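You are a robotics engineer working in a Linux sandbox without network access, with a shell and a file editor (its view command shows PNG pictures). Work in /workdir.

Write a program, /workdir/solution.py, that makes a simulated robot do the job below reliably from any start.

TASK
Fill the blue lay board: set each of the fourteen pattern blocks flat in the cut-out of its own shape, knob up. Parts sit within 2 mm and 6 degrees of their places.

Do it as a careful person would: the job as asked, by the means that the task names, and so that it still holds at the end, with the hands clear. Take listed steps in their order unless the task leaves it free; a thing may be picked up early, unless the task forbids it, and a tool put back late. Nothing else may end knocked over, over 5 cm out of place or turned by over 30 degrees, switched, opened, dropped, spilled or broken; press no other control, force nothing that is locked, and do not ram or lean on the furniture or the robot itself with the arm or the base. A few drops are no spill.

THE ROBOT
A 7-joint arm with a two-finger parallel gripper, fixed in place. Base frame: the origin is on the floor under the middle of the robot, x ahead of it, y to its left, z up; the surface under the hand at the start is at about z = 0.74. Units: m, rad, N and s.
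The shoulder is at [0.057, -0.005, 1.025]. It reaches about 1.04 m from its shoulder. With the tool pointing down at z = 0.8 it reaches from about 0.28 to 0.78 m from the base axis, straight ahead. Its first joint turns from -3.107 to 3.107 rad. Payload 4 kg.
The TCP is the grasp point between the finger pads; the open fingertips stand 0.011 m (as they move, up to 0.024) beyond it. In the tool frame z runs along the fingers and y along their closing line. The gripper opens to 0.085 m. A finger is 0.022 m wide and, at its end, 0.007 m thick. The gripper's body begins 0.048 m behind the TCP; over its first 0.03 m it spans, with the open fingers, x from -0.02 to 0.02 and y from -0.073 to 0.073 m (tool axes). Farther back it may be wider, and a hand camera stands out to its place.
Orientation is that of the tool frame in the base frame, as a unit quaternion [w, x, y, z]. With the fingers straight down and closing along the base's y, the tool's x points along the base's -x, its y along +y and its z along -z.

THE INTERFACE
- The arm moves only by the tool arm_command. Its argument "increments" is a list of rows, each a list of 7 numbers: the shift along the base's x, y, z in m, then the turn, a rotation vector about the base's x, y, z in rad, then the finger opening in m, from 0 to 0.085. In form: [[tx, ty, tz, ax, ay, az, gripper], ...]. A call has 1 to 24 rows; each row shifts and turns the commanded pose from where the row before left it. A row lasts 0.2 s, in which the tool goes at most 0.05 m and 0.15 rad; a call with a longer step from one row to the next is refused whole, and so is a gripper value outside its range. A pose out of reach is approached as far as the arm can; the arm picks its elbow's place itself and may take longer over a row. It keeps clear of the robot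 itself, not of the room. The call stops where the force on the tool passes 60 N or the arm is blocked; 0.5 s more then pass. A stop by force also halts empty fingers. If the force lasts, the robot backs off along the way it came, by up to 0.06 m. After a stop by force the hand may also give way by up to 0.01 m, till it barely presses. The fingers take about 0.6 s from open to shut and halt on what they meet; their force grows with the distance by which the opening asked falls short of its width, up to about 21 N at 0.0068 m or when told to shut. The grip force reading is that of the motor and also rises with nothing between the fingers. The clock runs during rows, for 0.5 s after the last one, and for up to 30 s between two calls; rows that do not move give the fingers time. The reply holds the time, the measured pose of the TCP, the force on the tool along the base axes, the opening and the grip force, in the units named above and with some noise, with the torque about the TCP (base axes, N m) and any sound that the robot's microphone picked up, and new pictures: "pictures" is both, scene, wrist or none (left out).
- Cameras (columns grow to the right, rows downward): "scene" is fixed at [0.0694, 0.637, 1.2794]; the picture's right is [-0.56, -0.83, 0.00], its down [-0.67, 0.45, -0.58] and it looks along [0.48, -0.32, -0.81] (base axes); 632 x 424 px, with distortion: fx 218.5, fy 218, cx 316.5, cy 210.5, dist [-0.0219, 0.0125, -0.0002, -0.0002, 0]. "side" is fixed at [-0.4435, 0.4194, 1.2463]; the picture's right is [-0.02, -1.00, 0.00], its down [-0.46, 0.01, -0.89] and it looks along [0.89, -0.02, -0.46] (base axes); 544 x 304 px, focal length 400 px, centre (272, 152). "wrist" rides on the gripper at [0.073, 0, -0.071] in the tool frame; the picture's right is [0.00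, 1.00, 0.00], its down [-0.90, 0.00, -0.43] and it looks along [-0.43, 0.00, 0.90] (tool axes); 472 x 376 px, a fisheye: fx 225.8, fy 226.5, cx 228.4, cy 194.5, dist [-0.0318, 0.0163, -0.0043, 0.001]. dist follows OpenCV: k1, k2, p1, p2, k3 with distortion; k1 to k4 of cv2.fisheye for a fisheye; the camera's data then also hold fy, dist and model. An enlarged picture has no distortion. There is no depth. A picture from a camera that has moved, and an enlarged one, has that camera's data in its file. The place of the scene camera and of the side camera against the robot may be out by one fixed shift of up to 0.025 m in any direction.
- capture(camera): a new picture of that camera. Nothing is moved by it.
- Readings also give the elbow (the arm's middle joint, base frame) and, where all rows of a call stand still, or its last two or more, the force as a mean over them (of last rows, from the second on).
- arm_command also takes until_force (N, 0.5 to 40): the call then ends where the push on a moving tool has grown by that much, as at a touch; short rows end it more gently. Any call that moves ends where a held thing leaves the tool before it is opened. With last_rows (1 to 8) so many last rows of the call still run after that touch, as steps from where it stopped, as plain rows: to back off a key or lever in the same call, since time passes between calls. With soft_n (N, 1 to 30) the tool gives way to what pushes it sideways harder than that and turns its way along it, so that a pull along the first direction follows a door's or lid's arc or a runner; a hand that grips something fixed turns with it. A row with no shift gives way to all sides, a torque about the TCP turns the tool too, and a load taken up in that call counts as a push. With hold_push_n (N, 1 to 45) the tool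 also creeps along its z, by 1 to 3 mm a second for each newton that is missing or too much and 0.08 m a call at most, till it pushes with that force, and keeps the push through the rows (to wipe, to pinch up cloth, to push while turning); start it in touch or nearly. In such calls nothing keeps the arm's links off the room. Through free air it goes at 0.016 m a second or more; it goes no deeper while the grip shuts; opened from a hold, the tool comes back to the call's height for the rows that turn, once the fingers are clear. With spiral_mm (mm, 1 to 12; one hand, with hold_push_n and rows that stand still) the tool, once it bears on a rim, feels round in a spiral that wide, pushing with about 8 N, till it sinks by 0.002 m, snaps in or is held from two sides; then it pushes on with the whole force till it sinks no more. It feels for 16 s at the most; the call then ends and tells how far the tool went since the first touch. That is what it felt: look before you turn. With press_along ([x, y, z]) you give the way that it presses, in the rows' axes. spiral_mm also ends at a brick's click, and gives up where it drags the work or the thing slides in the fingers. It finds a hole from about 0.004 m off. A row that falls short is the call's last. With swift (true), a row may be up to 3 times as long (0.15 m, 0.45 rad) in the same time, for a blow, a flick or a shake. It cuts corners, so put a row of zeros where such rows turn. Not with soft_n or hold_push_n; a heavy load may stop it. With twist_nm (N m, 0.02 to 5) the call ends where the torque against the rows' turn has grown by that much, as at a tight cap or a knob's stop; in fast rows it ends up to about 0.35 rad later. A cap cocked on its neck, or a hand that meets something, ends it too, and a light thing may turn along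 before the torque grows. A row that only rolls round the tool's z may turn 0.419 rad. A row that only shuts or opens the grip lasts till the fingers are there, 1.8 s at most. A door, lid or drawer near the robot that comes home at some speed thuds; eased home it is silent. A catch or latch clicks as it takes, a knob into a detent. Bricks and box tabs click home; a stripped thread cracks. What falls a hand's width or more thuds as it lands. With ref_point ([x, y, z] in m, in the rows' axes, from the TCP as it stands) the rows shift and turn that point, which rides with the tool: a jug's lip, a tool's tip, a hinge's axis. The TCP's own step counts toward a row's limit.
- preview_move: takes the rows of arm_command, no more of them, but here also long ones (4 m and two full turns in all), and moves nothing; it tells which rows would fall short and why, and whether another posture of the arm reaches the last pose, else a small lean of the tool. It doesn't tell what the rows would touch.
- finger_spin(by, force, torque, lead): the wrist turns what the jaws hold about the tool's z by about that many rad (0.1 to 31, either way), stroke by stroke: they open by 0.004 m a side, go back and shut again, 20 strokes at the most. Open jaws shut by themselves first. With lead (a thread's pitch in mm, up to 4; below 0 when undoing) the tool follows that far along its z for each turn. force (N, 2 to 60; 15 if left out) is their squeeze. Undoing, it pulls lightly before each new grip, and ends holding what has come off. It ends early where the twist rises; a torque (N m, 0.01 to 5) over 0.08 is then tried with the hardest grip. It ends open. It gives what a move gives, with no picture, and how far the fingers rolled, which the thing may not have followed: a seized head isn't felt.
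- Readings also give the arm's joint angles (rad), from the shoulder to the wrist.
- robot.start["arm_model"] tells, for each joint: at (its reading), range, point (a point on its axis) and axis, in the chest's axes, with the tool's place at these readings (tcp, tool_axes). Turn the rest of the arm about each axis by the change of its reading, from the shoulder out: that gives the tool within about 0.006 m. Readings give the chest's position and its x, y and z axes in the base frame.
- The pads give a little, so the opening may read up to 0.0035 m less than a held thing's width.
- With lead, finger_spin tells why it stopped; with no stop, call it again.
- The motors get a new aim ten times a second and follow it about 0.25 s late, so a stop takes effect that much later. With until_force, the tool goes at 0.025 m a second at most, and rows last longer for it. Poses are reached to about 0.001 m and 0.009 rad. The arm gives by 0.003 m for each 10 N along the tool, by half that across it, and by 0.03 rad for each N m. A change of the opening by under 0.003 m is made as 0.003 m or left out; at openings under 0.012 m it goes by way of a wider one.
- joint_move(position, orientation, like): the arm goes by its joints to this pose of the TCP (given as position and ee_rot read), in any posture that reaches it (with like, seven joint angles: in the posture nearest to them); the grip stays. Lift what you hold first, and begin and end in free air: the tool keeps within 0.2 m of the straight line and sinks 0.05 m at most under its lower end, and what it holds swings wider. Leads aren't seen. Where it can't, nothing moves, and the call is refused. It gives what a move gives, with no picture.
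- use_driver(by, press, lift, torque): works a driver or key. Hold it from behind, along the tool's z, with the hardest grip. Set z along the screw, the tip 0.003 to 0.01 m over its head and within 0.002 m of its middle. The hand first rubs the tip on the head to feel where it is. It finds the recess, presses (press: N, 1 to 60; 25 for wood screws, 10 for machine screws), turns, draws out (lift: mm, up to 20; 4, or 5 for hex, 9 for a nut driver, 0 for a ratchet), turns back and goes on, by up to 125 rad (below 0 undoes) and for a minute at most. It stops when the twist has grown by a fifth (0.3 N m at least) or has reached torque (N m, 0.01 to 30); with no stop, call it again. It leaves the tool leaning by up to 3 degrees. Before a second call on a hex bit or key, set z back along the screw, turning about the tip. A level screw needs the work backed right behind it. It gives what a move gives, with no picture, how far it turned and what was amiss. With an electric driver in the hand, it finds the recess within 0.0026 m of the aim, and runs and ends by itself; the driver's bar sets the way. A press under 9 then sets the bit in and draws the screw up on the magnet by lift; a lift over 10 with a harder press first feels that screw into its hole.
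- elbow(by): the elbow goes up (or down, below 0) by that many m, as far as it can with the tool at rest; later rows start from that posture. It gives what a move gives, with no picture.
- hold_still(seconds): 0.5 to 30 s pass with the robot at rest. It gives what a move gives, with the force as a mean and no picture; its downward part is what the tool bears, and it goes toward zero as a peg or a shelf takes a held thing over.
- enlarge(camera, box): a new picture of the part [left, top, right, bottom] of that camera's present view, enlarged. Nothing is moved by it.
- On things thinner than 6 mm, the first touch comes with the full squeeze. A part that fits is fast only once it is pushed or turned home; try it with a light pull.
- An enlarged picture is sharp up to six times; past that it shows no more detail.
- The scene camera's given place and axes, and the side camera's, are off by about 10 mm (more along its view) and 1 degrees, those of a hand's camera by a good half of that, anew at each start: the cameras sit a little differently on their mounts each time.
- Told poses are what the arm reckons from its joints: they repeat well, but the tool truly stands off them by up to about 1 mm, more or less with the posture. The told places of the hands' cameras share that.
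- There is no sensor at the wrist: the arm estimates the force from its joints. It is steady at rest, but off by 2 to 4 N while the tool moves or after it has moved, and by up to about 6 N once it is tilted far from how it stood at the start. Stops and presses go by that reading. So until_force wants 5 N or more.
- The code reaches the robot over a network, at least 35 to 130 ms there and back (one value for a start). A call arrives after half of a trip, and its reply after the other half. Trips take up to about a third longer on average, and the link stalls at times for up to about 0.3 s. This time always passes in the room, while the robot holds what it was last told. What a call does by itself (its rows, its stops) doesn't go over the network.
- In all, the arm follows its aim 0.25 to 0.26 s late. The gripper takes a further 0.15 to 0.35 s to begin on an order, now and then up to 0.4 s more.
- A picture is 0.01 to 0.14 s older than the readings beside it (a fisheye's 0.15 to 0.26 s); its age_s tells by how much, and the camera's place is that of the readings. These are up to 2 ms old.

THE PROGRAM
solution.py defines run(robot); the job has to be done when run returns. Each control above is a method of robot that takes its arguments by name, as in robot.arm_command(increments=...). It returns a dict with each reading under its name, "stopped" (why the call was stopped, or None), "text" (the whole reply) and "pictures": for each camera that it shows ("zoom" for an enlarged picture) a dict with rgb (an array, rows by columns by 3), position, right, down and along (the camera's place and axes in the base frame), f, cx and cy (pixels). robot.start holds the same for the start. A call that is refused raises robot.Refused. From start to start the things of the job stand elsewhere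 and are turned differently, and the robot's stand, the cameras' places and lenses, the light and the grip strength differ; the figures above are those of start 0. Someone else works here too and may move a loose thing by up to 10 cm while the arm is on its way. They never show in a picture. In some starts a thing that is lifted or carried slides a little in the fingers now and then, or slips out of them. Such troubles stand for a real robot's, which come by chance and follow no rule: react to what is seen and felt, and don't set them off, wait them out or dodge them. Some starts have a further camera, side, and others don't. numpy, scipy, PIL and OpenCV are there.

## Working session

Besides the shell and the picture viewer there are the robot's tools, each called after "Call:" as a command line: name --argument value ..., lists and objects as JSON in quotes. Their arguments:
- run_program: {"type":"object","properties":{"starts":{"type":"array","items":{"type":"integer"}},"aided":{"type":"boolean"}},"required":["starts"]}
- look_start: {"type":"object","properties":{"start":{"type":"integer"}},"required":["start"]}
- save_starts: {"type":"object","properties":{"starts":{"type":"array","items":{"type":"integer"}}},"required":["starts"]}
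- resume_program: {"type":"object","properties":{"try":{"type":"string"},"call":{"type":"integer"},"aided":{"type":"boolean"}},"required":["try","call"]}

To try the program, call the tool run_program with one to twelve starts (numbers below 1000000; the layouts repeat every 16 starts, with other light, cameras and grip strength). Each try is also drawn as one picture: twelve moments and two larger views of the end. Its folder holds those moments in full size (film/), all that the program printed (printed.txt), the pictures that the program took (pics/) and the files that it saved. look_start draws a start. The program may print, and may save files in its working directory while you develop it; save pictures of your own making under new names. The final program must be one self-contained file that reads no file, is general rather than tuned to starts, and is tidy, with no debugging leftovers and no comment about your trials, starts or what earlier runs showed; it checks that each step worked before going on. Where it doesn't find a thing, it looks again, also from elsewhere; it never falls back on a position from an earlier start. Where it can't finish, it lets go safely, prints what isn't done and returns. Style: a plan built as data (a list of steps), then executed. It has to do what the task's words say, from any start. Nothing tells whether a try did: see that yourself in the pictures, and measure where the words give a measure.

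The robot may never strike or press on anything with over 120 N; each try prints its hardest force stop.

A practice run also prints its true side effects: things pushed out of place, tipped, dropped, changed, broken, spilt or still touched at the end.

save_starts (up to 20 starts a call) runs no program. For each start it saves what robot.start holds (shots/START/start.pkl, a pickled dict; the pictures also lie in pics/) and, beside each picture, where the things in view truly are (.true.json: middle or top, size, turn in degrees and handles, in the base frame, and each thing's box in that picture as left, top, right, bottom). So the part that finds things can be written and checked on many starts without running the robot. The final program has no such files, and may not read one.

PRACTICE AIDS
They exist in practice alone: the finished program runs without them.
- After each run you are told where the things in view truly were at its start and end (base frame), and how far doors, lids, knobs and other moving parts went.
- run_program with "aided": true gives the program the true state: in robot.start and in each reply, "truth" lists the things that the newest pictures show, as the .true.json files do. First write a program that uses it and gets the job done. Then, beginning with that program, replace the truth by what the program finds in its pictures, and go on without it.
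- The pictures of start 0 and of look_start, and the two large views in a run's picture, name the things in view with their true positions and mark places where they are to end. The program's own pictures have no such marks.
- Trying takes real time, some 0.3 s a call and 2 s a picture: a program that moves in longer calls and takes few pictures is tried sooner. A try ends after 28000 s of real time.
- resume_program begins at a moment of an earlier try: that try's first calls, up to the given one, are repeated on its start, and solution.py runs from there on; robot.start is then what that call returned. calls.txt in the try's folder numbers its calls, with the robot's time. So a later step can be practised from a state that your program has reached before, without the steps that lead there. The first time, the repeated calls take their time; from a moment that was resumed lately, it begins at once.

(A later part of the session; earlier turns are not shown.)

View /workdir/runs/006_start1/film.png

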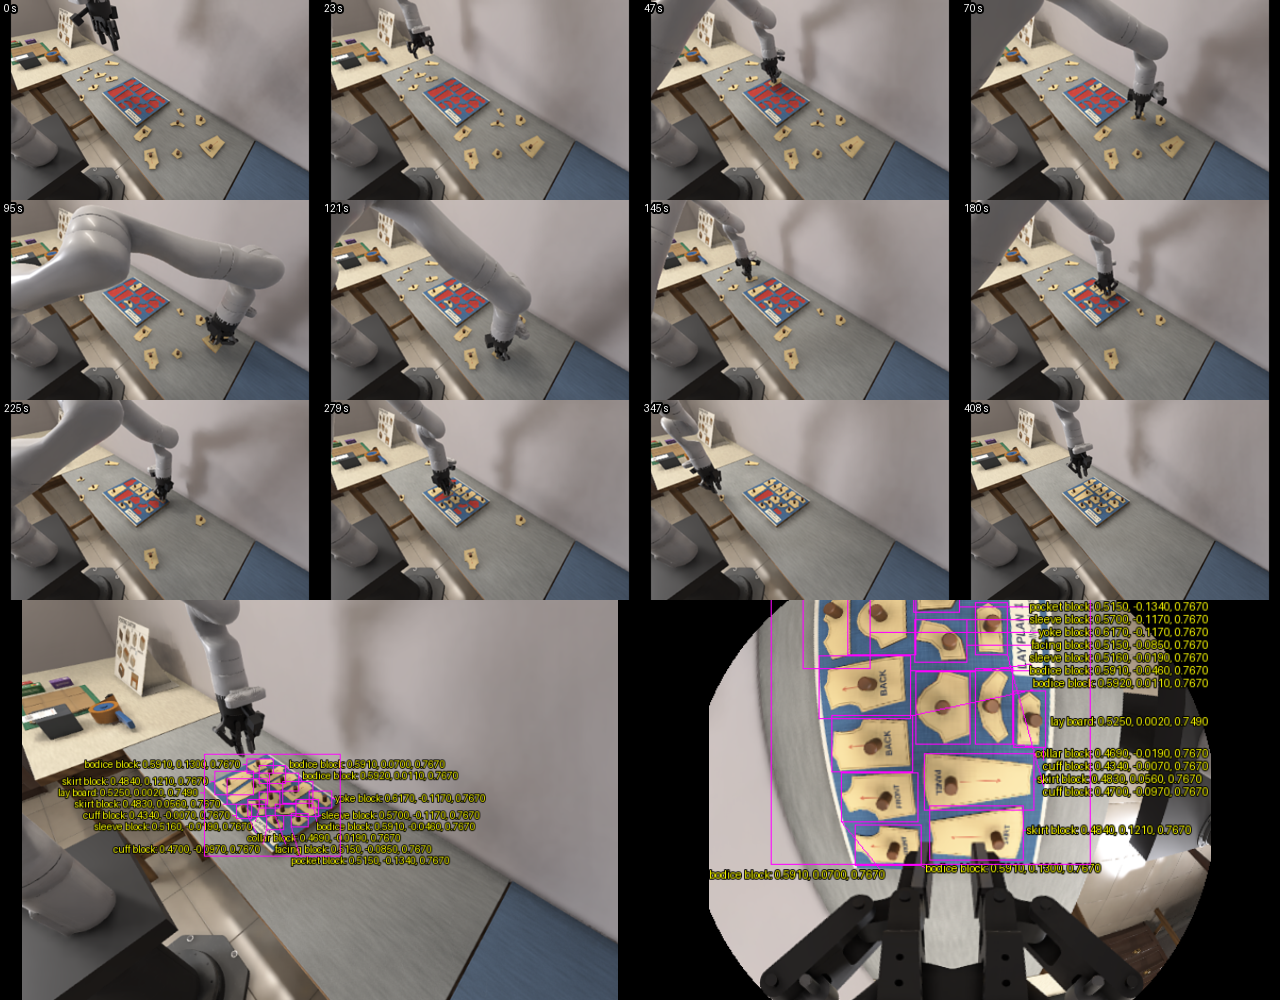

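```bash
cd /workdir && ls && cat build.sh && cat dbg.py && wc -l src/* && cat src/a_head.py src/b_geom.py src/c_view.py
```

```text
M.pkl
build.sh
cal1.pkl
cal12.pkl
dbg.py
exp1.py
mont.py
pics
runs
shots
sol.py
solution.py
src
start0
t1.py
t2.py
t3.py
t4.py
t5.py
t6.py
t7.py
v
vis0.py
#!/bin/bash
cd /workdir; cat src/[a-z]_*.py > sol.py; cp sol.py solution.py; [ -n "$1" ] && cat $1 >> solution.py; python3 -m pyflakes solution.py 2>/dev/null; python3 -c "import ast;ast.parse(open('solution.py').read())"


# ---- development logging (not part of the final program)
import pickle as _pickle, traceback as _tb, time as _time
np.set_printoptions(precision=2, suppress=True, linewidth=200)
_run = run
_out = None
_calls = []
def trace(*words):
    print("%3d" % len(_calls), *[np.round(w, 4).tolist() if isinstance(w, np.ndarray) and np.abs(w).max() < 1.0 and words[0] in ("identify", "fetch", "bench") else w for w in words], file=_out, flush=True)
class _Spy:
    def __init__(self, robot):
        self._r = robot; self.start = robot.start; self.Refused = robot.Refused
    def __getattr__(self, name):
        def call(**kw):
            try:
                r = getattr(self._r, name)(**kw)
            except self._r.Refused as e:
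                _calls.append((name, kw, "refused " + str(e))); trace("REFUSED", name, str(e)[:200]); raise
            _calls.append((name, kw, {k: v for k, v in r.items() if k != "pictures"} | {"pictures": {c: dict(p, rgb=cv2.imencode(".png", p["rgb"])[1]) for c, p in r.get("pictures", {}).items()}}))
            if r.get("stopped") and "until_force" not in kw: trace("STOPPED", r["stopped"])
            extra = [k for k in r if "sound" in k or "heard" in k]
            if extra: trace("SOUND", {k: r[k] for k in extra})
            return r
        return call
def run(robot):
    global _out
    _out = open("out.txt", "w"); t0 = _time.time()
    try:
        _run(_Spy(robot))
    except Exception:
        _tb.print_exc(file=_out); _tb.print_exc()
    finally:
        _pickle.dump((robot.start, _calls), open("log.pkl", "wb")); trace("real s", round(_time.time() - t0), "cpu", round(_time.process_time())); _out.close()
   31 src/a_head.py
   82 src/b_geom.py
  186 src/c_view.py
   83 src/d_board.py
   80 src/e_block.py
  193 src/f_arm.py
  394 src/g_job.py
 1049 total
"""Fill the lay board with its fourteen pattern blocks.

The board is read from several sides, which gives the outline of each cut-out
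and the true mount of the hand camera.  Each loose block is then matched to an
outline, taken by its knob, lined up over its cut-out with block and board in
one picture, lowered in and checked.  Units: m, rad, N.
"""
from dataclasses import dataclass

import cv2
import numpy as np
from scipy import ndimage
from scipy.optimize import least_squares
from scipy.spatial import cKDTree
from scipy.spatial.transform import Rotation

# The bench and the parts.
BLOCK_COUNT = 14
BENCH_Z = 0.740
BENCH_HALF = np.array([0.60, 0.225])    # along and across; a wall runs behind it
BOARD_HALF = np.array([0.166, 0.119])   # the board lies in the middle of the bench
BOARD_Z = BENCH_Z + 0.018
RECESS = 0.004                          # depth of a cut-out
THICKNESS = 0.006                       # of a block, without its knob
PLAY = 0.0007                           # between a block and the rim of its cut-out
SEAM = 0.0027                           # from that rim to the line printed on the block
KNOB_RADIUS = 0.0065
KNOB_HEIGHT = 0.020
LYING_Z = BENCH_Z + THICKNESS           # top face of a block on the bench
SEATED_Z = BOARD_Z - RECESS + THICKNESS  # and of one in its cut-out


# ---------------------------------------------------------------- geometry

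def turn(vector):
    return Rotation.from_rotvec(vector).as_matrix()


def frame(position=(0, 0, 0), rotation=np.eye(3)):
    pose = np.eye(4)
    pose[:3, :3], pose[:3, 3] = rotation, position
    return pose


def nudge(step):
    """The pose for a shift and a rotation vector, six numbers."""
    return frame(step[:3], turn(step[3:]))


def flat(xy, z, yaw=0.0):
    return frame((xy[0], xy[1], z), turn((0, 0, yaw)))


def raised(pose, height):
    return frame((0, 0, height)) @ pose


def carry(pose, points):
    """Points given in a frame, in the frame's parent; 2-d points lie at z = 0."""
    points = np.asarray(points, float)
    return points @ pose[:3, :points.shape[-1]].T + pose[:3, 3]


def at_height(xy, z):
    xy = np.asarray(xy, float)
    return np.concatenate([xy, np.full(xy.shape[:-1] + (1,), z)], axis=-1)


def heading(pose):
    return np.arctan2(pose[1, 0], pose[0, 0])


def tilt(pose):
    return np.arccos(min(abs(pose[2, 2]), 1.0))


def wrap(angle):
    return (angle + np.pi) % (2 * np.pi) - np.pi


def ring(radius, count=16):
    angles = np.arange(count) * 2 * np.pi / count
    return radius * np.c_[np.cos(angles), np.sin(angles)]


def area_and_middle(points):
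    """Signed area and centroid of a polygon."""
    here = points[:, :2]
    there = np.roll(here, -1, axis=0)
    cross = here[:, 0] * there[:, 1] - there[:, 0] * here[:, 1]
    return cross.sum() / 2, cross @ (here + there) / (3 * cross.sum())


class Outline:
    """A closed curve: evenly spaced points with their outward normals."""

    def __init__(self, points, spacing=0.0005):
        points = points[:, :2] if area_and_middle(points)[0] > 0 else points[::-1, :2]
        loop = np.vstack([points, points[:1]])
        run = np.r_[0, np.cumsum(np.linalg.norm(np.diff(loop, axis=0), axis=1))]
        marks = np.linspace(0, run[-1], int(run[-1] / spacing), endpoint=False)
        self.points = np.c_[np.interp(marks, run, loop[:, 0]), np.interp(marks, run, loop[:, 1])]
        along = ndimage.gaussian_filter1d(self.points, 1.6, axis=0, order=1, mode="wrap")
        self.normals = np.c_[along[:, 1], -along[:, 0]] / np.linalg.norm(along, axis=1)[:, None]
        self.area, self.middle = area_and_middle(self.points)

    def inset(self, depth):
        """Points and normals of the curve that much further in, corners left out."""
        points = self.points - depth * self.normals
        bend = np.sum(np.roll(self.normals, 2, axis=0) * np.roll(self.normals, -2, axis=0), axis=1)
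        keep = (bend > np.cos(0.3)) & (cKDTree(self.points).query(points)[0] > depth - 0.0001)
        return points[keep], self.normals[keep]


# ---------------------------------------------------------------- pictures

class View:
    """A picture with its camera; `mount` corrects the camera's told pose."""

    def __init__(self, picture, mount=np.eye(4)):
        axes = np.c_[picture["right"], picture["down"], picture["along"]]
        self.told = frame(picture["position"], Rotation.from_matrix(axes).as_matrix())
        self.pose = self.told @ mount
        self.rgb = picture["rgb"].astype(np.float32)
        self.size = np.array(self.rgb.shape[1::-1])
        self.focal = np.array([picture["f"], picture.get("fy", picture["f"])])
        self.centre = np.array([picture["cx"], picture["cy"]]) - 0.5
        self.model, self.dist = picture.get("model"), picture.get("dist")
        self.tint = self.grey()
        self.black = 0.4 * np.median(self.rgb.sum(axis=-1))

    def project(self, points, pose=None):
        """Pixels of points in the base frame."""
        pose = self.pose if pose is None else pose
        rays = (points - pose[:3, 3]) @ pose[:3, :3]
        side, depth = rays[..., :2], rays[..., 2:]
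        if self.model == "fisheye":
            radius = np.maximum(np.linalg.norm(side, axis=-1, keepdims=True), 1e-9)
            angle = np.arctan2(radius, depth)
            plane = side / radius * angle * np.polyval(np.r_[self.dist[::-1], 1], angle ** 2)
        else:
            plane = side / np.maximum(depth, 1e-3)
            if self.model == "radial":
                square = np.sum(plane ** 2, axis=-1, keepdims=True)
                plane = plane * (1 + self.dist[0] * square + self.dist[1] * square ** 2)
        return plane * self.focal + self.centre

    def on_level(self, pixels, z):
        """Where the rays of pixels of an undistorted picture meet the height z."""
        rays = at_height((pixels - self.centre) / self.focal, 1.0) @ self.pose[:3, :3].T
        return self.pose[:3, 3] + rays * (z - self.pose[2, 3]) / rays[:, 2:]

    def shows(self, pixels, border=2):
        return np.all((pixels > border) & (pixels < self.size - 1 - border), axis=-1)

    def colours(self, points):
        """The colours at a 2-d array of points; black outside the picture."""
        pixels = np.clip(self.project(points), -1e4, 1e4).astype(np.float32)
        return cv2.remap(self.rgb, pixels[..., 0], pixels[..., 1], cv2.INTER_LINEAR)

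    def grey(self):
        """The tint of what is grey in the picture."""
        pixels = self.rgb[::4, ::4].reshape(-1, 3)
        top, low = pixels.max(axis=1), pixels.min(axis=1)
        pixels = pixels[(top > 45) & (top < 250) & (low > 0.76 * top)]
        if len(pixels) < 500:
            return np.ones(3)
        return np.median(pixels / pixels.mean(axis=1, keepdims=True), axis=0)


class Patch:
    """A square of a plane, as a grid of points."""

    def __init__(self, pose, cells, pitch):
        self.pose, self.cells, self.pitch = pose, cells, pitch
        ticks = (np.arange(cells) - cells // 2) * pitch
        self.points = carry(pose, np.stack(np.meshgrid(ticks, ticks), axis=-1))

    def local(self, cell):
        return (np.asarray(cell, float) - self.cells // 2) * self.pitch

    def draw(self, polygon):
        """How much of each cell a polygon, given in the plane's frame, covers."""
        mask = np.zeros((self.cells, self.cells), np.uint8)
        corners = np.round((polygon / self.pitch + self.cells // 2) * 16).astype(np.int32)
        return cv2.fillPoly(mask, [corners], 255, cv2.LINE_8, 4) / np.float32(255)


def channels(rgb):
    return rgb[..., 0], rgb[..., 1], rgb[..., 2], rgb.sum(axis=-1) + 20


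def is_blue(rgb):
    red, _, blue, total = channels(rgb)
    return blue - red > 0.08 * total


def is_red(rgb):
    red, green, blue, total = channels(rgb)
    return (red - green > 0.18 * total) & (green - blue < 0.08 * total)


def is_pale_wood(rgb):
    red, green, blue, total = channels(rgb)
    return (green - blue > 0.05 * total) & (green - blue > 1.15 * (red - green)) & (total > 130)


def is_dark_wood(rgb):
    red, green, blue, total = channels(rgb)
    return (red - green > 0.06 * total) & (red - green > 1.1 * (green - blue)) & ~is_red(rgb)


def summit(scores, allowed=None):
    """For each row, the place of its highest score, to a fraction of a step."""
    ranked = scores if allowed is None else np.where(allowed, scores, -np.inf)
    best = np.clip(ranked.argmax(axis=1), 1, scores.shape[1] - 2)
    rows = np.arange(len(scores))
    before, here, after = (scores[rows, best + k] for k in (-1, 0, 1))
    bend = np.minimum(before - 2 * here + after, -1e-9)
    return best, best + np.clip(0.5 * (before - after) / bend, -1, 1)


def profiles(view, points, normals, reach, margin):
    """Colours across a curve, in steps of a third of a pixel.

    They span `reach` (m) and `margin` pixels more to each side.  Also returns
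    the length of a step at each point and the number of the middle step.
    """
    here = view.project(points)
    across = view.project(points + 1e-4 * normals) - here
    sideways = np.cross(normals, np.linalg.svd(normals, full_matrices=False)[2][2])
    along = view.project(points + 1e-4 * sideways) - here
    density = 1e4 * np.abs(across[:, 0] * along[:, 1] - across[:, 1] * along[:, 0]) \
        / np.linalg.norm(along, axis=1)
    step = 1 / (3 * np.maximum(density, 300))
    half = int(reach / np.median(step)) + 3 * margin
    lines = points[:, None] + normals[:, None] * np.outer(step, np.arange(-half, half + 1))[..., None]
    colours = sum(view.colours(lines + (k * step)[:, None, None] * sideways[:, None]) for k in (-3, 0, 3))
    return colours / 3, step, half


def find_rim(view, points, normals, reach):
    """How far along its normal each point lies from the edge of the board's blue."""
    colours, step, half = profiles(view, points, normals, reach, 5)
    slope = ndimage.gaussian_filter1d(colours[..., 2] - colours[..., 0], 2.2, axis=1, order=1)
    red, _, blue, total = channels(colours)
    allowed = np.roll(is_blue(colours), -9, axis=1) & np.roll(red - blue > 0.05 * total, 9, axis=1)
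    allowed[:, :9] = allowed[:, -9:] = False
    best, place = summit(slope, allowed)
    rows = np.arange(len(points))
    found = allowed[rows, best] & (slope[rows, best] > 1.5) & (np.abs(place - best) < 0.9)
    return (place - half) * step, found


def find_seam(view, points, normals, reach):
    """How far along its normal each point lies from a thin dark line on pale wood."""
    colours, step, half = profiles(view, points, normals, reach, 4)
    light = ndimage.gaussian_filter1d(colours.sum(axis=-1), 1.5, axis=1) + 20
    wood = is_pale_wood(colours / view.tint)
    inner, outer = np.roll(light, 8, axis=1), np.roll(light, -8, axis=1)
    low, high = np.minimum(inner, outer), np.maximum(inner, outer)
    allowed = np.roll(wood, 8, axis=1) & np.roll(wood, -8, axis=1) & (light < 0.975 * low) & (low > 0.8 * high)
    allowed[:, :8] = allowed[:, -8:] = False
    best, place = summit((inner + outer) / (2 * light), allowed)
    found = allowed[np.arange(len(points)), best] & (np.abs(place - best) < 0.9)
    return (place - half) * step, found


def fit_curve(view, pose, points, normals, finder, slack, reaches):
    """Move `pose` until a curve, given in its frame, lies on what `finder` sees.

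    `slack` is how far it may be off: three shifts and three turns in its frame.
    Returns the pose and which points were seen where it puts them.
    """
    step, seen = np.zeros(6), np.zeros(len(points), bool)
    for reach in reaches:
        guess = pose @ nudge(step)
        places, ways = carry(guess, points), normals @ guess[:3, :2].T
        offset, found = finder(view, places, ways, reach)
        if found.sum() < 20:
            return guess, np.zeros(len(points), bool)
        places, ways = places[found], ways[found]
        wanted = view.project(places + offset[found, None] * ways)
        along = view.project(places + 1e-4 * np.cross(guess[:3, 2], ways)) - view.project(places)
        across = np.c_[along[:, 1], -along[:, 0]] / np.linalg.norm(along, axis=1)[:, None]
        scale = max(0.3, 0.3 * reach * view.focal[0] / np.linalg.norm(guess[:3, 3] - view.pose[:3, 3]))

        def misses(step):
            return np.sum((view.project(carry(pose @ nudge(step), points[found])) - wanted) * across, axis=1)

        def costs(step):
            miss = misses(step)
            return np.r_[np.sign(miss) * np.sqrt(np.log1p((miss / scale) ** 2)), step / slack]

        step = least_squares(costs, step, x_scale=1e-3, method="lm", max_nfev=150).x
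        seen = found.copy()
        seen[found] = np.abs(misses(step)) < 0.8
    return pose @ nudge(step), seen
```

```bash
cd /workdir && cat src/d_board.py src/e_block.py
```

```text
# ---------------------------------------------------------------- the board

def spot_board(view):
    """The board's frame (y away from the robot), roughly, or None."""
    patch = Patch(flat((0.4, 0.0), BOARD_Z), 600, 0.003)
    colours = view.colours(patch.points) / view.tint
    red, blue = is_red(colours), is_blue(colours)
    mask = cv2.morphologyEx((red | blue).astype(np.uint8), cv2.MORPH_CLOSE, np.ones((5, 5)))
    count, labels = cv2.connectedComponents(cv2.morphologyEx(mask, cv2.MORPH_OPEN, np.ones((5, 5))))
    for label in range(1, count):
        region = labels == label
        if not (0.25 < red[region].mean() < 0.9 and blue[region].mean() > 0.03):
            continue
        middle, sides, angle = cv2.minAreaRect(patch.points[region][:, :2].astype(np.float32))
        if np.all(np.abs(np.sort(sides)[::-1] / (2 * BOARD_HALF) - 1) < 0.25):
            yaw = np.radians(angle) + (np.pi / 2 if sides[0] < sides[1] else 0)
            away = np.dot(middle, (-np.sin(yaw), np.cos(yaw))) > 0
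            return flat(middle, BOARD_Z, yaw if away else yaw + np.pi)
    return None


def trace_rim(view, outline, reach):
    """An outline on the board's top, moved onto the rim that the picture shows."""
    offset, found = find_rim(view, at_height(outline.points, BOARD_Z), at_height(outline.normals, 0), reach)
    if found.mean() < 0.8:
        return None
    return Outline((outline.points + offset[:, None] * outline.normals)[found])


def find_cutouts(view):
    """Outlines of the empty cut-outs that an undistorted picture shows whole."""
    colours = cv2.GaussianBlur(view.rgb, (0, 0), 0.7) / view.tint
    blue, red = colours[..., 2] > colours[..., 0], is_red(colours)
    count, labels = cv2.connectedComponents((~blue).astype(np.uint8), connectivity=4)
    outlines = []
    for label in np.flatnonzero(np.bincount(labels.ravel())[1:] > 100) + 1:
        region = labels == label
        edge = max(cv2.findContours(region.astype(np.uint8), cv2.RETR_EXTERNAL,
                                    cv2.CHAIN_APPROX_NONE)[0], key=len)[:, 0].astype(float)
        if red[region].mean() > 0.4 and view.shows(edge, 4).all():
            edge = ndimage.gaussian_filter1d(edge, 1.2, axis=0, mode="wrap")
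            outlines.append(trace_rim(view, Outline(view.on_level(edge, BOARD_Z)), 0.0005))
    return [outline for outline in outlines if outline and 4e-4 < outline.area < 0.01]


def pair_up(points, reference):
    """For each point, the number of its counterpart in a shifted copy of the set."""
    tree = cKDTree(reference)
    shifts = (reference[None] - points[:, None]).reshape(-1, 2)
    shift = min(shifts, key=lambda s: np.minimum(tree.query(points + s)[0], 0.015).sum())
    return tree.query(points + shift)[1]


def calibrate(views):
    """The camera's mount error from views of the whole board from several sides.

    Each view's pose is corrected too, as the arm stands a little off its
    readings.  Returns the mount and the remaining error in pixels.
    """
    count, give = len(views), np.array([0.0007] * 3 + [0.0015] * 3)
    unknown = None
    for _ in range(2):
        middles = [np.array([outline.middle for outline in find_cutouts(view)]) for view in views]
        if unknown is None:
            reference = max(middles, key=len)
            unknown = np.r_[np.zeros(6 + 6 * count), reference.ravel()]
        numbers = [pair_up(points, reference) for points in middles]
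        pixels = [view.project(at_height(points, BOARD_Z)) for view, points in zip(views, middles)]

        def costs(unknown):
            mount, sways = unknown[:6], unknown[6:6 + 6 * count].reshape(count, 6)
            places = at_height(unknown[6 + 6 * count:].reshape(-1, 2), BOARD_Z)
            misses = [view.project(places[number], view.told @ nudge(mount + sway)) - seen
                      for view, sway, number, seen in zip(views, sways, numbers, pixels)]
            return np.r_[np.vstack(misses).ravel() / 0.08, (sways / give).ravel(), mount / 0.015]

        unknown = least_squares(costs, unknown, x_scale=1e-3, loss="soft_l1", f_scale=3).x
        for view, sway in zip(views, unknown[6:6 + 6 * count].reshape(count, 6)):
            view.pose = view.told @ nudge(unknown[:6] + sway)
    error = 0.08 * np.sqrt(np.mean(costs(unknown)[:-6 - 6 * count] ** 2))
    return nudge(unknown[:6]), error


# ---------------------------------------------------------------- the blocks

class Cutout:
    """A cut-out and the block that fits it; the block's frame lies on its top face."""

    def __init__(self, outline):
        self.middle = outline.middle
        self.outline = Outline(outline.points - outline.middle)
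        self.rim, self.rim_normals = (part[::2] for part in outline.inset(0))
        self.seam, self.seam_normals = self.outline.inset(SEAM)
        self.edge = self.outline.inset(PLAY)[0]
        self.radius = np.linalg.norm(self.edge, axis=1).max()
        self.seat = flat(self.middle, SEATED_Z)
        self.filled = False


@dataclass
class Block:
    """A block as seen: the cut-out of its shape, its pose and the share of its seam found."""
    cutout: Cutout
    pose: np.ndarray
    score: float
    knob: np.ndarray = None     # foot of the knob, in the block's frame


def rough_poses(view, plane, cutouts, yaws, span):
    """For each shape, the best match of its silhouette on a plane: (score, cut-out, pose).

    `span` limits how far from the plane's origin the shape's middle may lie.
    """
    patch = Patch(plane, 160, 0.00125)
    colours = view.colours(patch.points) / view.tint
    wood = is_pale_wood(colours).astype(np.uint8)
    wood = cv2.morphologyEx(wood, cv2.MORPH_CLOSE, np.ones((3, 3)))
    unsure = is_dark_wood(colours) | (colours.sum(axis=-1) < view.black)
    spectrum = np.fft.rfft2(np.where(wood, 1.0, np.where(unsure, 0.0, -1.0)))
    near = np.linalg.norm(patch.points - plane[:3, 3], axis=-1) <= span
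    matches = []
    for cutout in cutouts:
        best = (-np.inf, None)
        for yaw in yaws:
            inside = patch.draw(carry(flat((0, 0), 0, yaw), cutout.edge[::3])[:, :2])
            around = cv2.dilate(inside, np.ones((7, 7))) - inside
            border = inside - cv2.erode(inside, np.ones((7, 7)))
            kernel = (inside / inside.sum() + border / border.sum()) / 2 - around / around.sum()
            scores = np.fft.irfft2(spectrum * np.conj(np.fft.rfft2(np.fft.ifftshift(kernel))))
            row, column = np.unravel_index(np.where(near, scores, -9).argmax(), scores.shape)
            if scores[row, column] > best[0]:
                best = (scores[row, column], plane @ flat(patch.local((column, row)), 0, yaw))
        matches.append((best[0], cutout, best[1]))
    return sorted(matches, key=lambda match: -match[0])


LYING = np.array([0.005, 0.005, 0.001, 0.003, 0.003, 0.1])
ANYHOW = np.array([0.005, 0.005, 0.005, 0.1, 0.1, 0.1])


def fit_block(view, cutout, pose, slack, reaches=(0.003, 0.002, 0.001, 0.0005)):
    pose, seen = fit_curve(view, pose, cutout.seam, cutout.seam_normals, find_seam, slack, reaches)
    return Block(cutout, pose, seen.mean())


def find_knob(view, block):
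    """The foot of a block's knob in the block's frame, or None."""
    patch = Patch(block.pose, 400, 0.0004)
    dark = is_dark_wood(view.colours(patch.points) / view.tint).astype(np.float32)
    room = cv2.erode(patch.draw(block.cutout.edge), np.ones((21, 21))) > 0
    eye = carry(np.linalg.inv(block.pose), view.pose[:3, 3])
    knob, small = np.zeros(2), Patch(block.pose, 241, patch.pitch)
    for _ in range(3):
        stretch = eye[2] / (eye[2] - KNOB_HEIGHT)
        top = (knob + ring(KNOB_RADIUS) - eye[:2]) * stretch + eye[:2] - knob
        inside = small.draw(cv2.convexHull(np.vstack([ring(KNOB_RADIUS), top]).astype(np.float32))[:, 0])
        around = cv2.dilate(inside, np.ones((9, 9))) - inside
        scores = cv2.filter2D(dark, -1, inside / inside.sum() - 0.5 * around / around.sum())
        row, column = np.unravel_index(np.where(room, scores, -9).argmax(), scores.shape)
        knob = patch.local((column, row))
    return knob if scores[row, column] > 0.45 else None
```

```bash
cd /workdir && cat src/f_arm.py
```

```text
# ---------------------------------------------------------------- the arm

class Trouble(Exception):
    """A step did not work out."""


DOWN = np.diag([-1.0, 1.0, -1.0])   # the tool pointing down, camera towards -x
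FINGERTIP = 0.024                   # beyond the TCP, on a knob
FINGER_HALF_WIDTH = 0.011
WRIST = 0.310                       # behind the TCP
ARM_REACH = 0.712                   # from shoulder to wrist, elbow still a little bent
WALL_GAP = 0.012
HAND = np.array([                   # balls that cover the hand: x, y, z and radius, tool frame
    [0, 0.016, 0.012, 0.015], [0, -0.016, 0.012, 0.015],
    [0, 0.030, -0.025, 0.018], [0, -0.030, -0.025, 0.018],
    [0, 0.054, -0.060, 0.020], [0, -0.054, -0.060, 0.020],
    [0, 0, -0.120, 0.043], [0, 0, -0.200, 0.046], [0, 0, -WRIST, 0.075],
    [-0.042, 0.008, -0.115, 0.022], [-0.042, -0.008, -0.115, 0.022],
    [0.060, 0.025, -0.150, 0.026], [0.060, -0.025, -0.150, 0.026],
    [0.087, 0, -0.092, 0.027]])


def tool_pose(position, yaw, lean=0.0):
    """The tool looking along `yaw`, its wrist leant forward about the closing line."""
    return frame(position, turn((0, 0, yaw)) @ turn((0, lean, 0)) @ DOWN)


def to_posture(pose):
    """Position, lean about the base's x and y, and yaw."""
    lean = np.cross((0, 0, -1), pose[:3, 2]) / np.sinc(tilt(pose) / np.pi)
    return np.r_[pose[:3, 3], lean[:2], heading(turn(-lean) @ pose[:3, :3] @ DOWN)]


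def to_pose(posture):
    return frame(posture[:3], turn((*posture[3:5], 0)) @ turn((0, 0, posture[5])) @ DOWN)


class Arm:
    """Motion that keeps off the wall, and the hand camera."""

    def __init__(self, robot):
        self.robot = robot
        self.note(robot.start)
        self.lens = View(robot.start["pictures"]["wrist"])
        self.bracket = np.linalg.inv(self.pose) @ self.lens.told
        self.mount = np.eye(4)
        self.shoulder = np.add(robot.start["chest position"], robot.start["arm_model"]["point"][1])
        self.opening = min(self.width, 0.085)
        self.bench = None
        self.load = np.zeros((0, 3))    # outline of the held block, tool frame

    def note(self, reply):
        w, x, y, z = reply["ee_rot"]
        self.pose = frame(reply["position"], Rotation.from_quat((x, y, z, w)).as_matrix())
        self.width, self.roll = reply["opening"], reply["joint angles"][6]
        self.force = np.array(reply["wrist_force"])
        return reply

    def wall_excess(self, pose):
        """How much too close to the wall the hand or its load would be."""
        if self.bench is None:
            return -np.inf
        local = np.linalg.inv(self.bench) @ pose
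        far = np.r_[carry(local, HAND[:, :3])[:, 1] + HAND[:, 3], carry(local, self.load)[:, 1]]
        return far.max() - (BENCH_HALF[1] - WALL_GAP)

    def reach_excess(self, pose):
        return np.linalg.norm(carry(pose, (0, 0, -WRIST)) - self.shoulder) - ARM_REACH

    def allows(self, pose):
        return self.wall_excess(pose) <= 0 and self.reach_excess(pose) <= 0

    def within_bounds(self, pose):
        """The pose shifted sideways until it is in reach and clear of the wall."""
        pose = pose.copy()
        for _ in range(6):
            outward = (pose[:3, 3] - self.shoulder)[:2]
            pose[:2, 3] -= max(self.reach_excess(pose), 0) * outward / np.linalg.norm(outward)
            if self.wall_excess(pose) > 0:
                pose[:2, 3] -= self.wall_excess(pose) * self.bench[:2, 1]
        return pose

    def swing(self, start, end):
        """How far the arm turns about its base between two positions."""
        (x0, y0), (x1, y1) = start[:2] - self.shoulder[:2], end[:2] - self.shoulder[:2]
        return wrap(np.arctan2(y1, x1) - np.arctan2(y0, x0))

    def roll_at(self, pose):
        """Roughly the last joint's angle at a pose."""
        here, there = to_posture(self.pose), to_posture(pose)
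        return wrap(self.roll + there[5] - here[5] - self.swing(here, there))

    def routes(self, start, roll, poses):
        """Ways through the poses, as postures: the wrist may turn either way round."""
        if not poses:
            yield [start]
            return
        end = to_posture(poses[0])
        short = wrap(end[5] - start[5])
        after = roll + short - self.swing(start, end)
        for lap in sorted((0, -2 * np.pi, 2 * np.pi), key=lambda lap: abs(after + lap) + 0.05 * abs(lap)):
            if abs(after + lap) < 4.0:
                posture = np.r_[end[:5], start[5] + short + lap]
                for rest in self.routes(posture, after + lap, poses[1:]):
                    yield [start] + rest

    def rows(self, start, end, shift=0.04, angle=0.12):
        """Rows from one posture to another, bowing away from the wall where needed."""
        postures = np.linspace(start, end, 121)
        excess = np.array([self.wall_excess(to_pose(posture)) for posture in postures])
        if excess.max() > 0:
            allowed = np.linspace(max(excess[0], 0), max(excess[-1], 0), len(postures))
            postures[:, :2] -= np.outer(np.maximum(excess - allowed, 0), self.bench[:2, 1])
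        steps = np.diff(postures, axis=0)
        effort = np.r_[0, np.cumsum(np.maximum(np.linalg.norm(steps[:, :3], axis=1) / shift,
                                               np.linalg.norm(steps[:, 3:], axis=1) / angle) + 1e-6)]
        marks = np.linspace(0, effort[-1], int(np.ceil(effort[-1])) + 1)
        poses = [to_pose(np.array([np.interp(mark, effort, part) for part in postures.T])) for mark in marks]
        return [[*(b[:3, 3] - a[:3, 3]).tolist(),
                 *Rotation.from_matrix(b[:3, :3] @ a[:3, :3].T).as_rotvec().tolist(), self.opening]
                for a, b in zip(poses, poses[1:])]

    def route(self, poses):
        """A way through the poses that the arm can go, or None."""
        for route in self.routes(to_posture(self.pose), self.roll, poses):
            rows = [row for a, b in zip(route, route[1:]) for row in self.rows(a, b, 0.3, 0.9)]
            try:
                if "would fall short" not in self.robot.preview_move(increments=rows):
                    return route
            except self.robot.Refused:
                continue
        return None

    def send(self, rows, **options):
        """Run rows; returns why they were stopped, if they were."""
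        for first in range(0, len(rows), 24):
            reply = self.note(self.robot.arm_command(increments=rows[first:first + 24], **options))
            if reply["stopped"]:
                return reply["stopped"]
        return None

    def rest(self, count=2):
        return [[0.0] * 6 + [self.opening]] * count

    def shift(self, pose, pace=0.04, **options):
        """A short straight move; returns why it was stopped, if it was."""
        start, end = to_posture(self.pose), to_posture(pose)
        end[5] = start[5] + wrap(end[5] - start[5])
        return self.send(self.rows(start, end, pace) + self.rest(), **options)

    def travel(self, pose):
        """A move through free air."""
        route = self.route([pose])
        if route is None:
            raise Trouble("the arm finds no way to its next pose")
        stopped = self.send(self.rows(*route) + self.rest())
        if stopped or np.linalg.norm(self.pose[:3, 3] - pose[:3, 3]) > 0.008:
            raise Trouble(f"the arm did not arrive ({stopped})")

    def rise(self, z):
        if self.pose[2, 3] < z - 0.003:
            self.shift(raised(self.pose, z - self.pose[2, 3]), pace=0.02)

    def grip(self, opening):
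        self.opening = opening
        self.send(self.rest(4))

    def camera(self, pose):
        return pose @ self.bracket @ self.mount

    def picture(self):
        return View(self.robot.capture(camera="wrist")["pictures"]["wrist"], self.mount)

    def close_up(self, points):
        """An enlarged, undistorted picture that just holds the given points."""
        lens, camera = self.lens, self.camera(self.pose)
        rays = carry(np.linalg.inv(camera), points)
        rays = rays[:, :2] / np.maximum(rays[:, 2:], 0.02)
        wanted = np.array([rays.min(axis=0), rays.max(axis=0)])
        pixels = lens.project(points, camera)
        box = np.array([pixels.min(axis=0), pixels.max(axis=0)])
        matrix = np.array([[lens.focal[0], 0, lens.centre[0]], [0, lens.focal[1], lens.centre[1]], [0, 0, 1]])
        for _ in range(12):     # the picture is cut round the box's undistorted outline
            box = np.clip(box, [[0, 0], [20, 20]], [lens.size - 20, lens.size])
            box[1] = np.maximum(box[1], box[0] + 20)
            grid = np.stack(np.meshgrid(*np.linspace(box[0], box[1], 5).T), axis=-1).reshape(1, -1, 2)
            got = cv2.fisheye.undistortPoints(grid, matrix, np.array(lens.dist))[0]
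            asked = box.copy()
            box += 0.6 * lens.focal * (np.arctan(wanted) - np.arctan([got.min(axis=0), got.max(axis=0)]))
        reply = self.robot.enlarge(camera="wrist", box=np.round(asked).astype(int).ravel().tolist())
        return View(reply["pictures"]["zoom"], self.mount)
```

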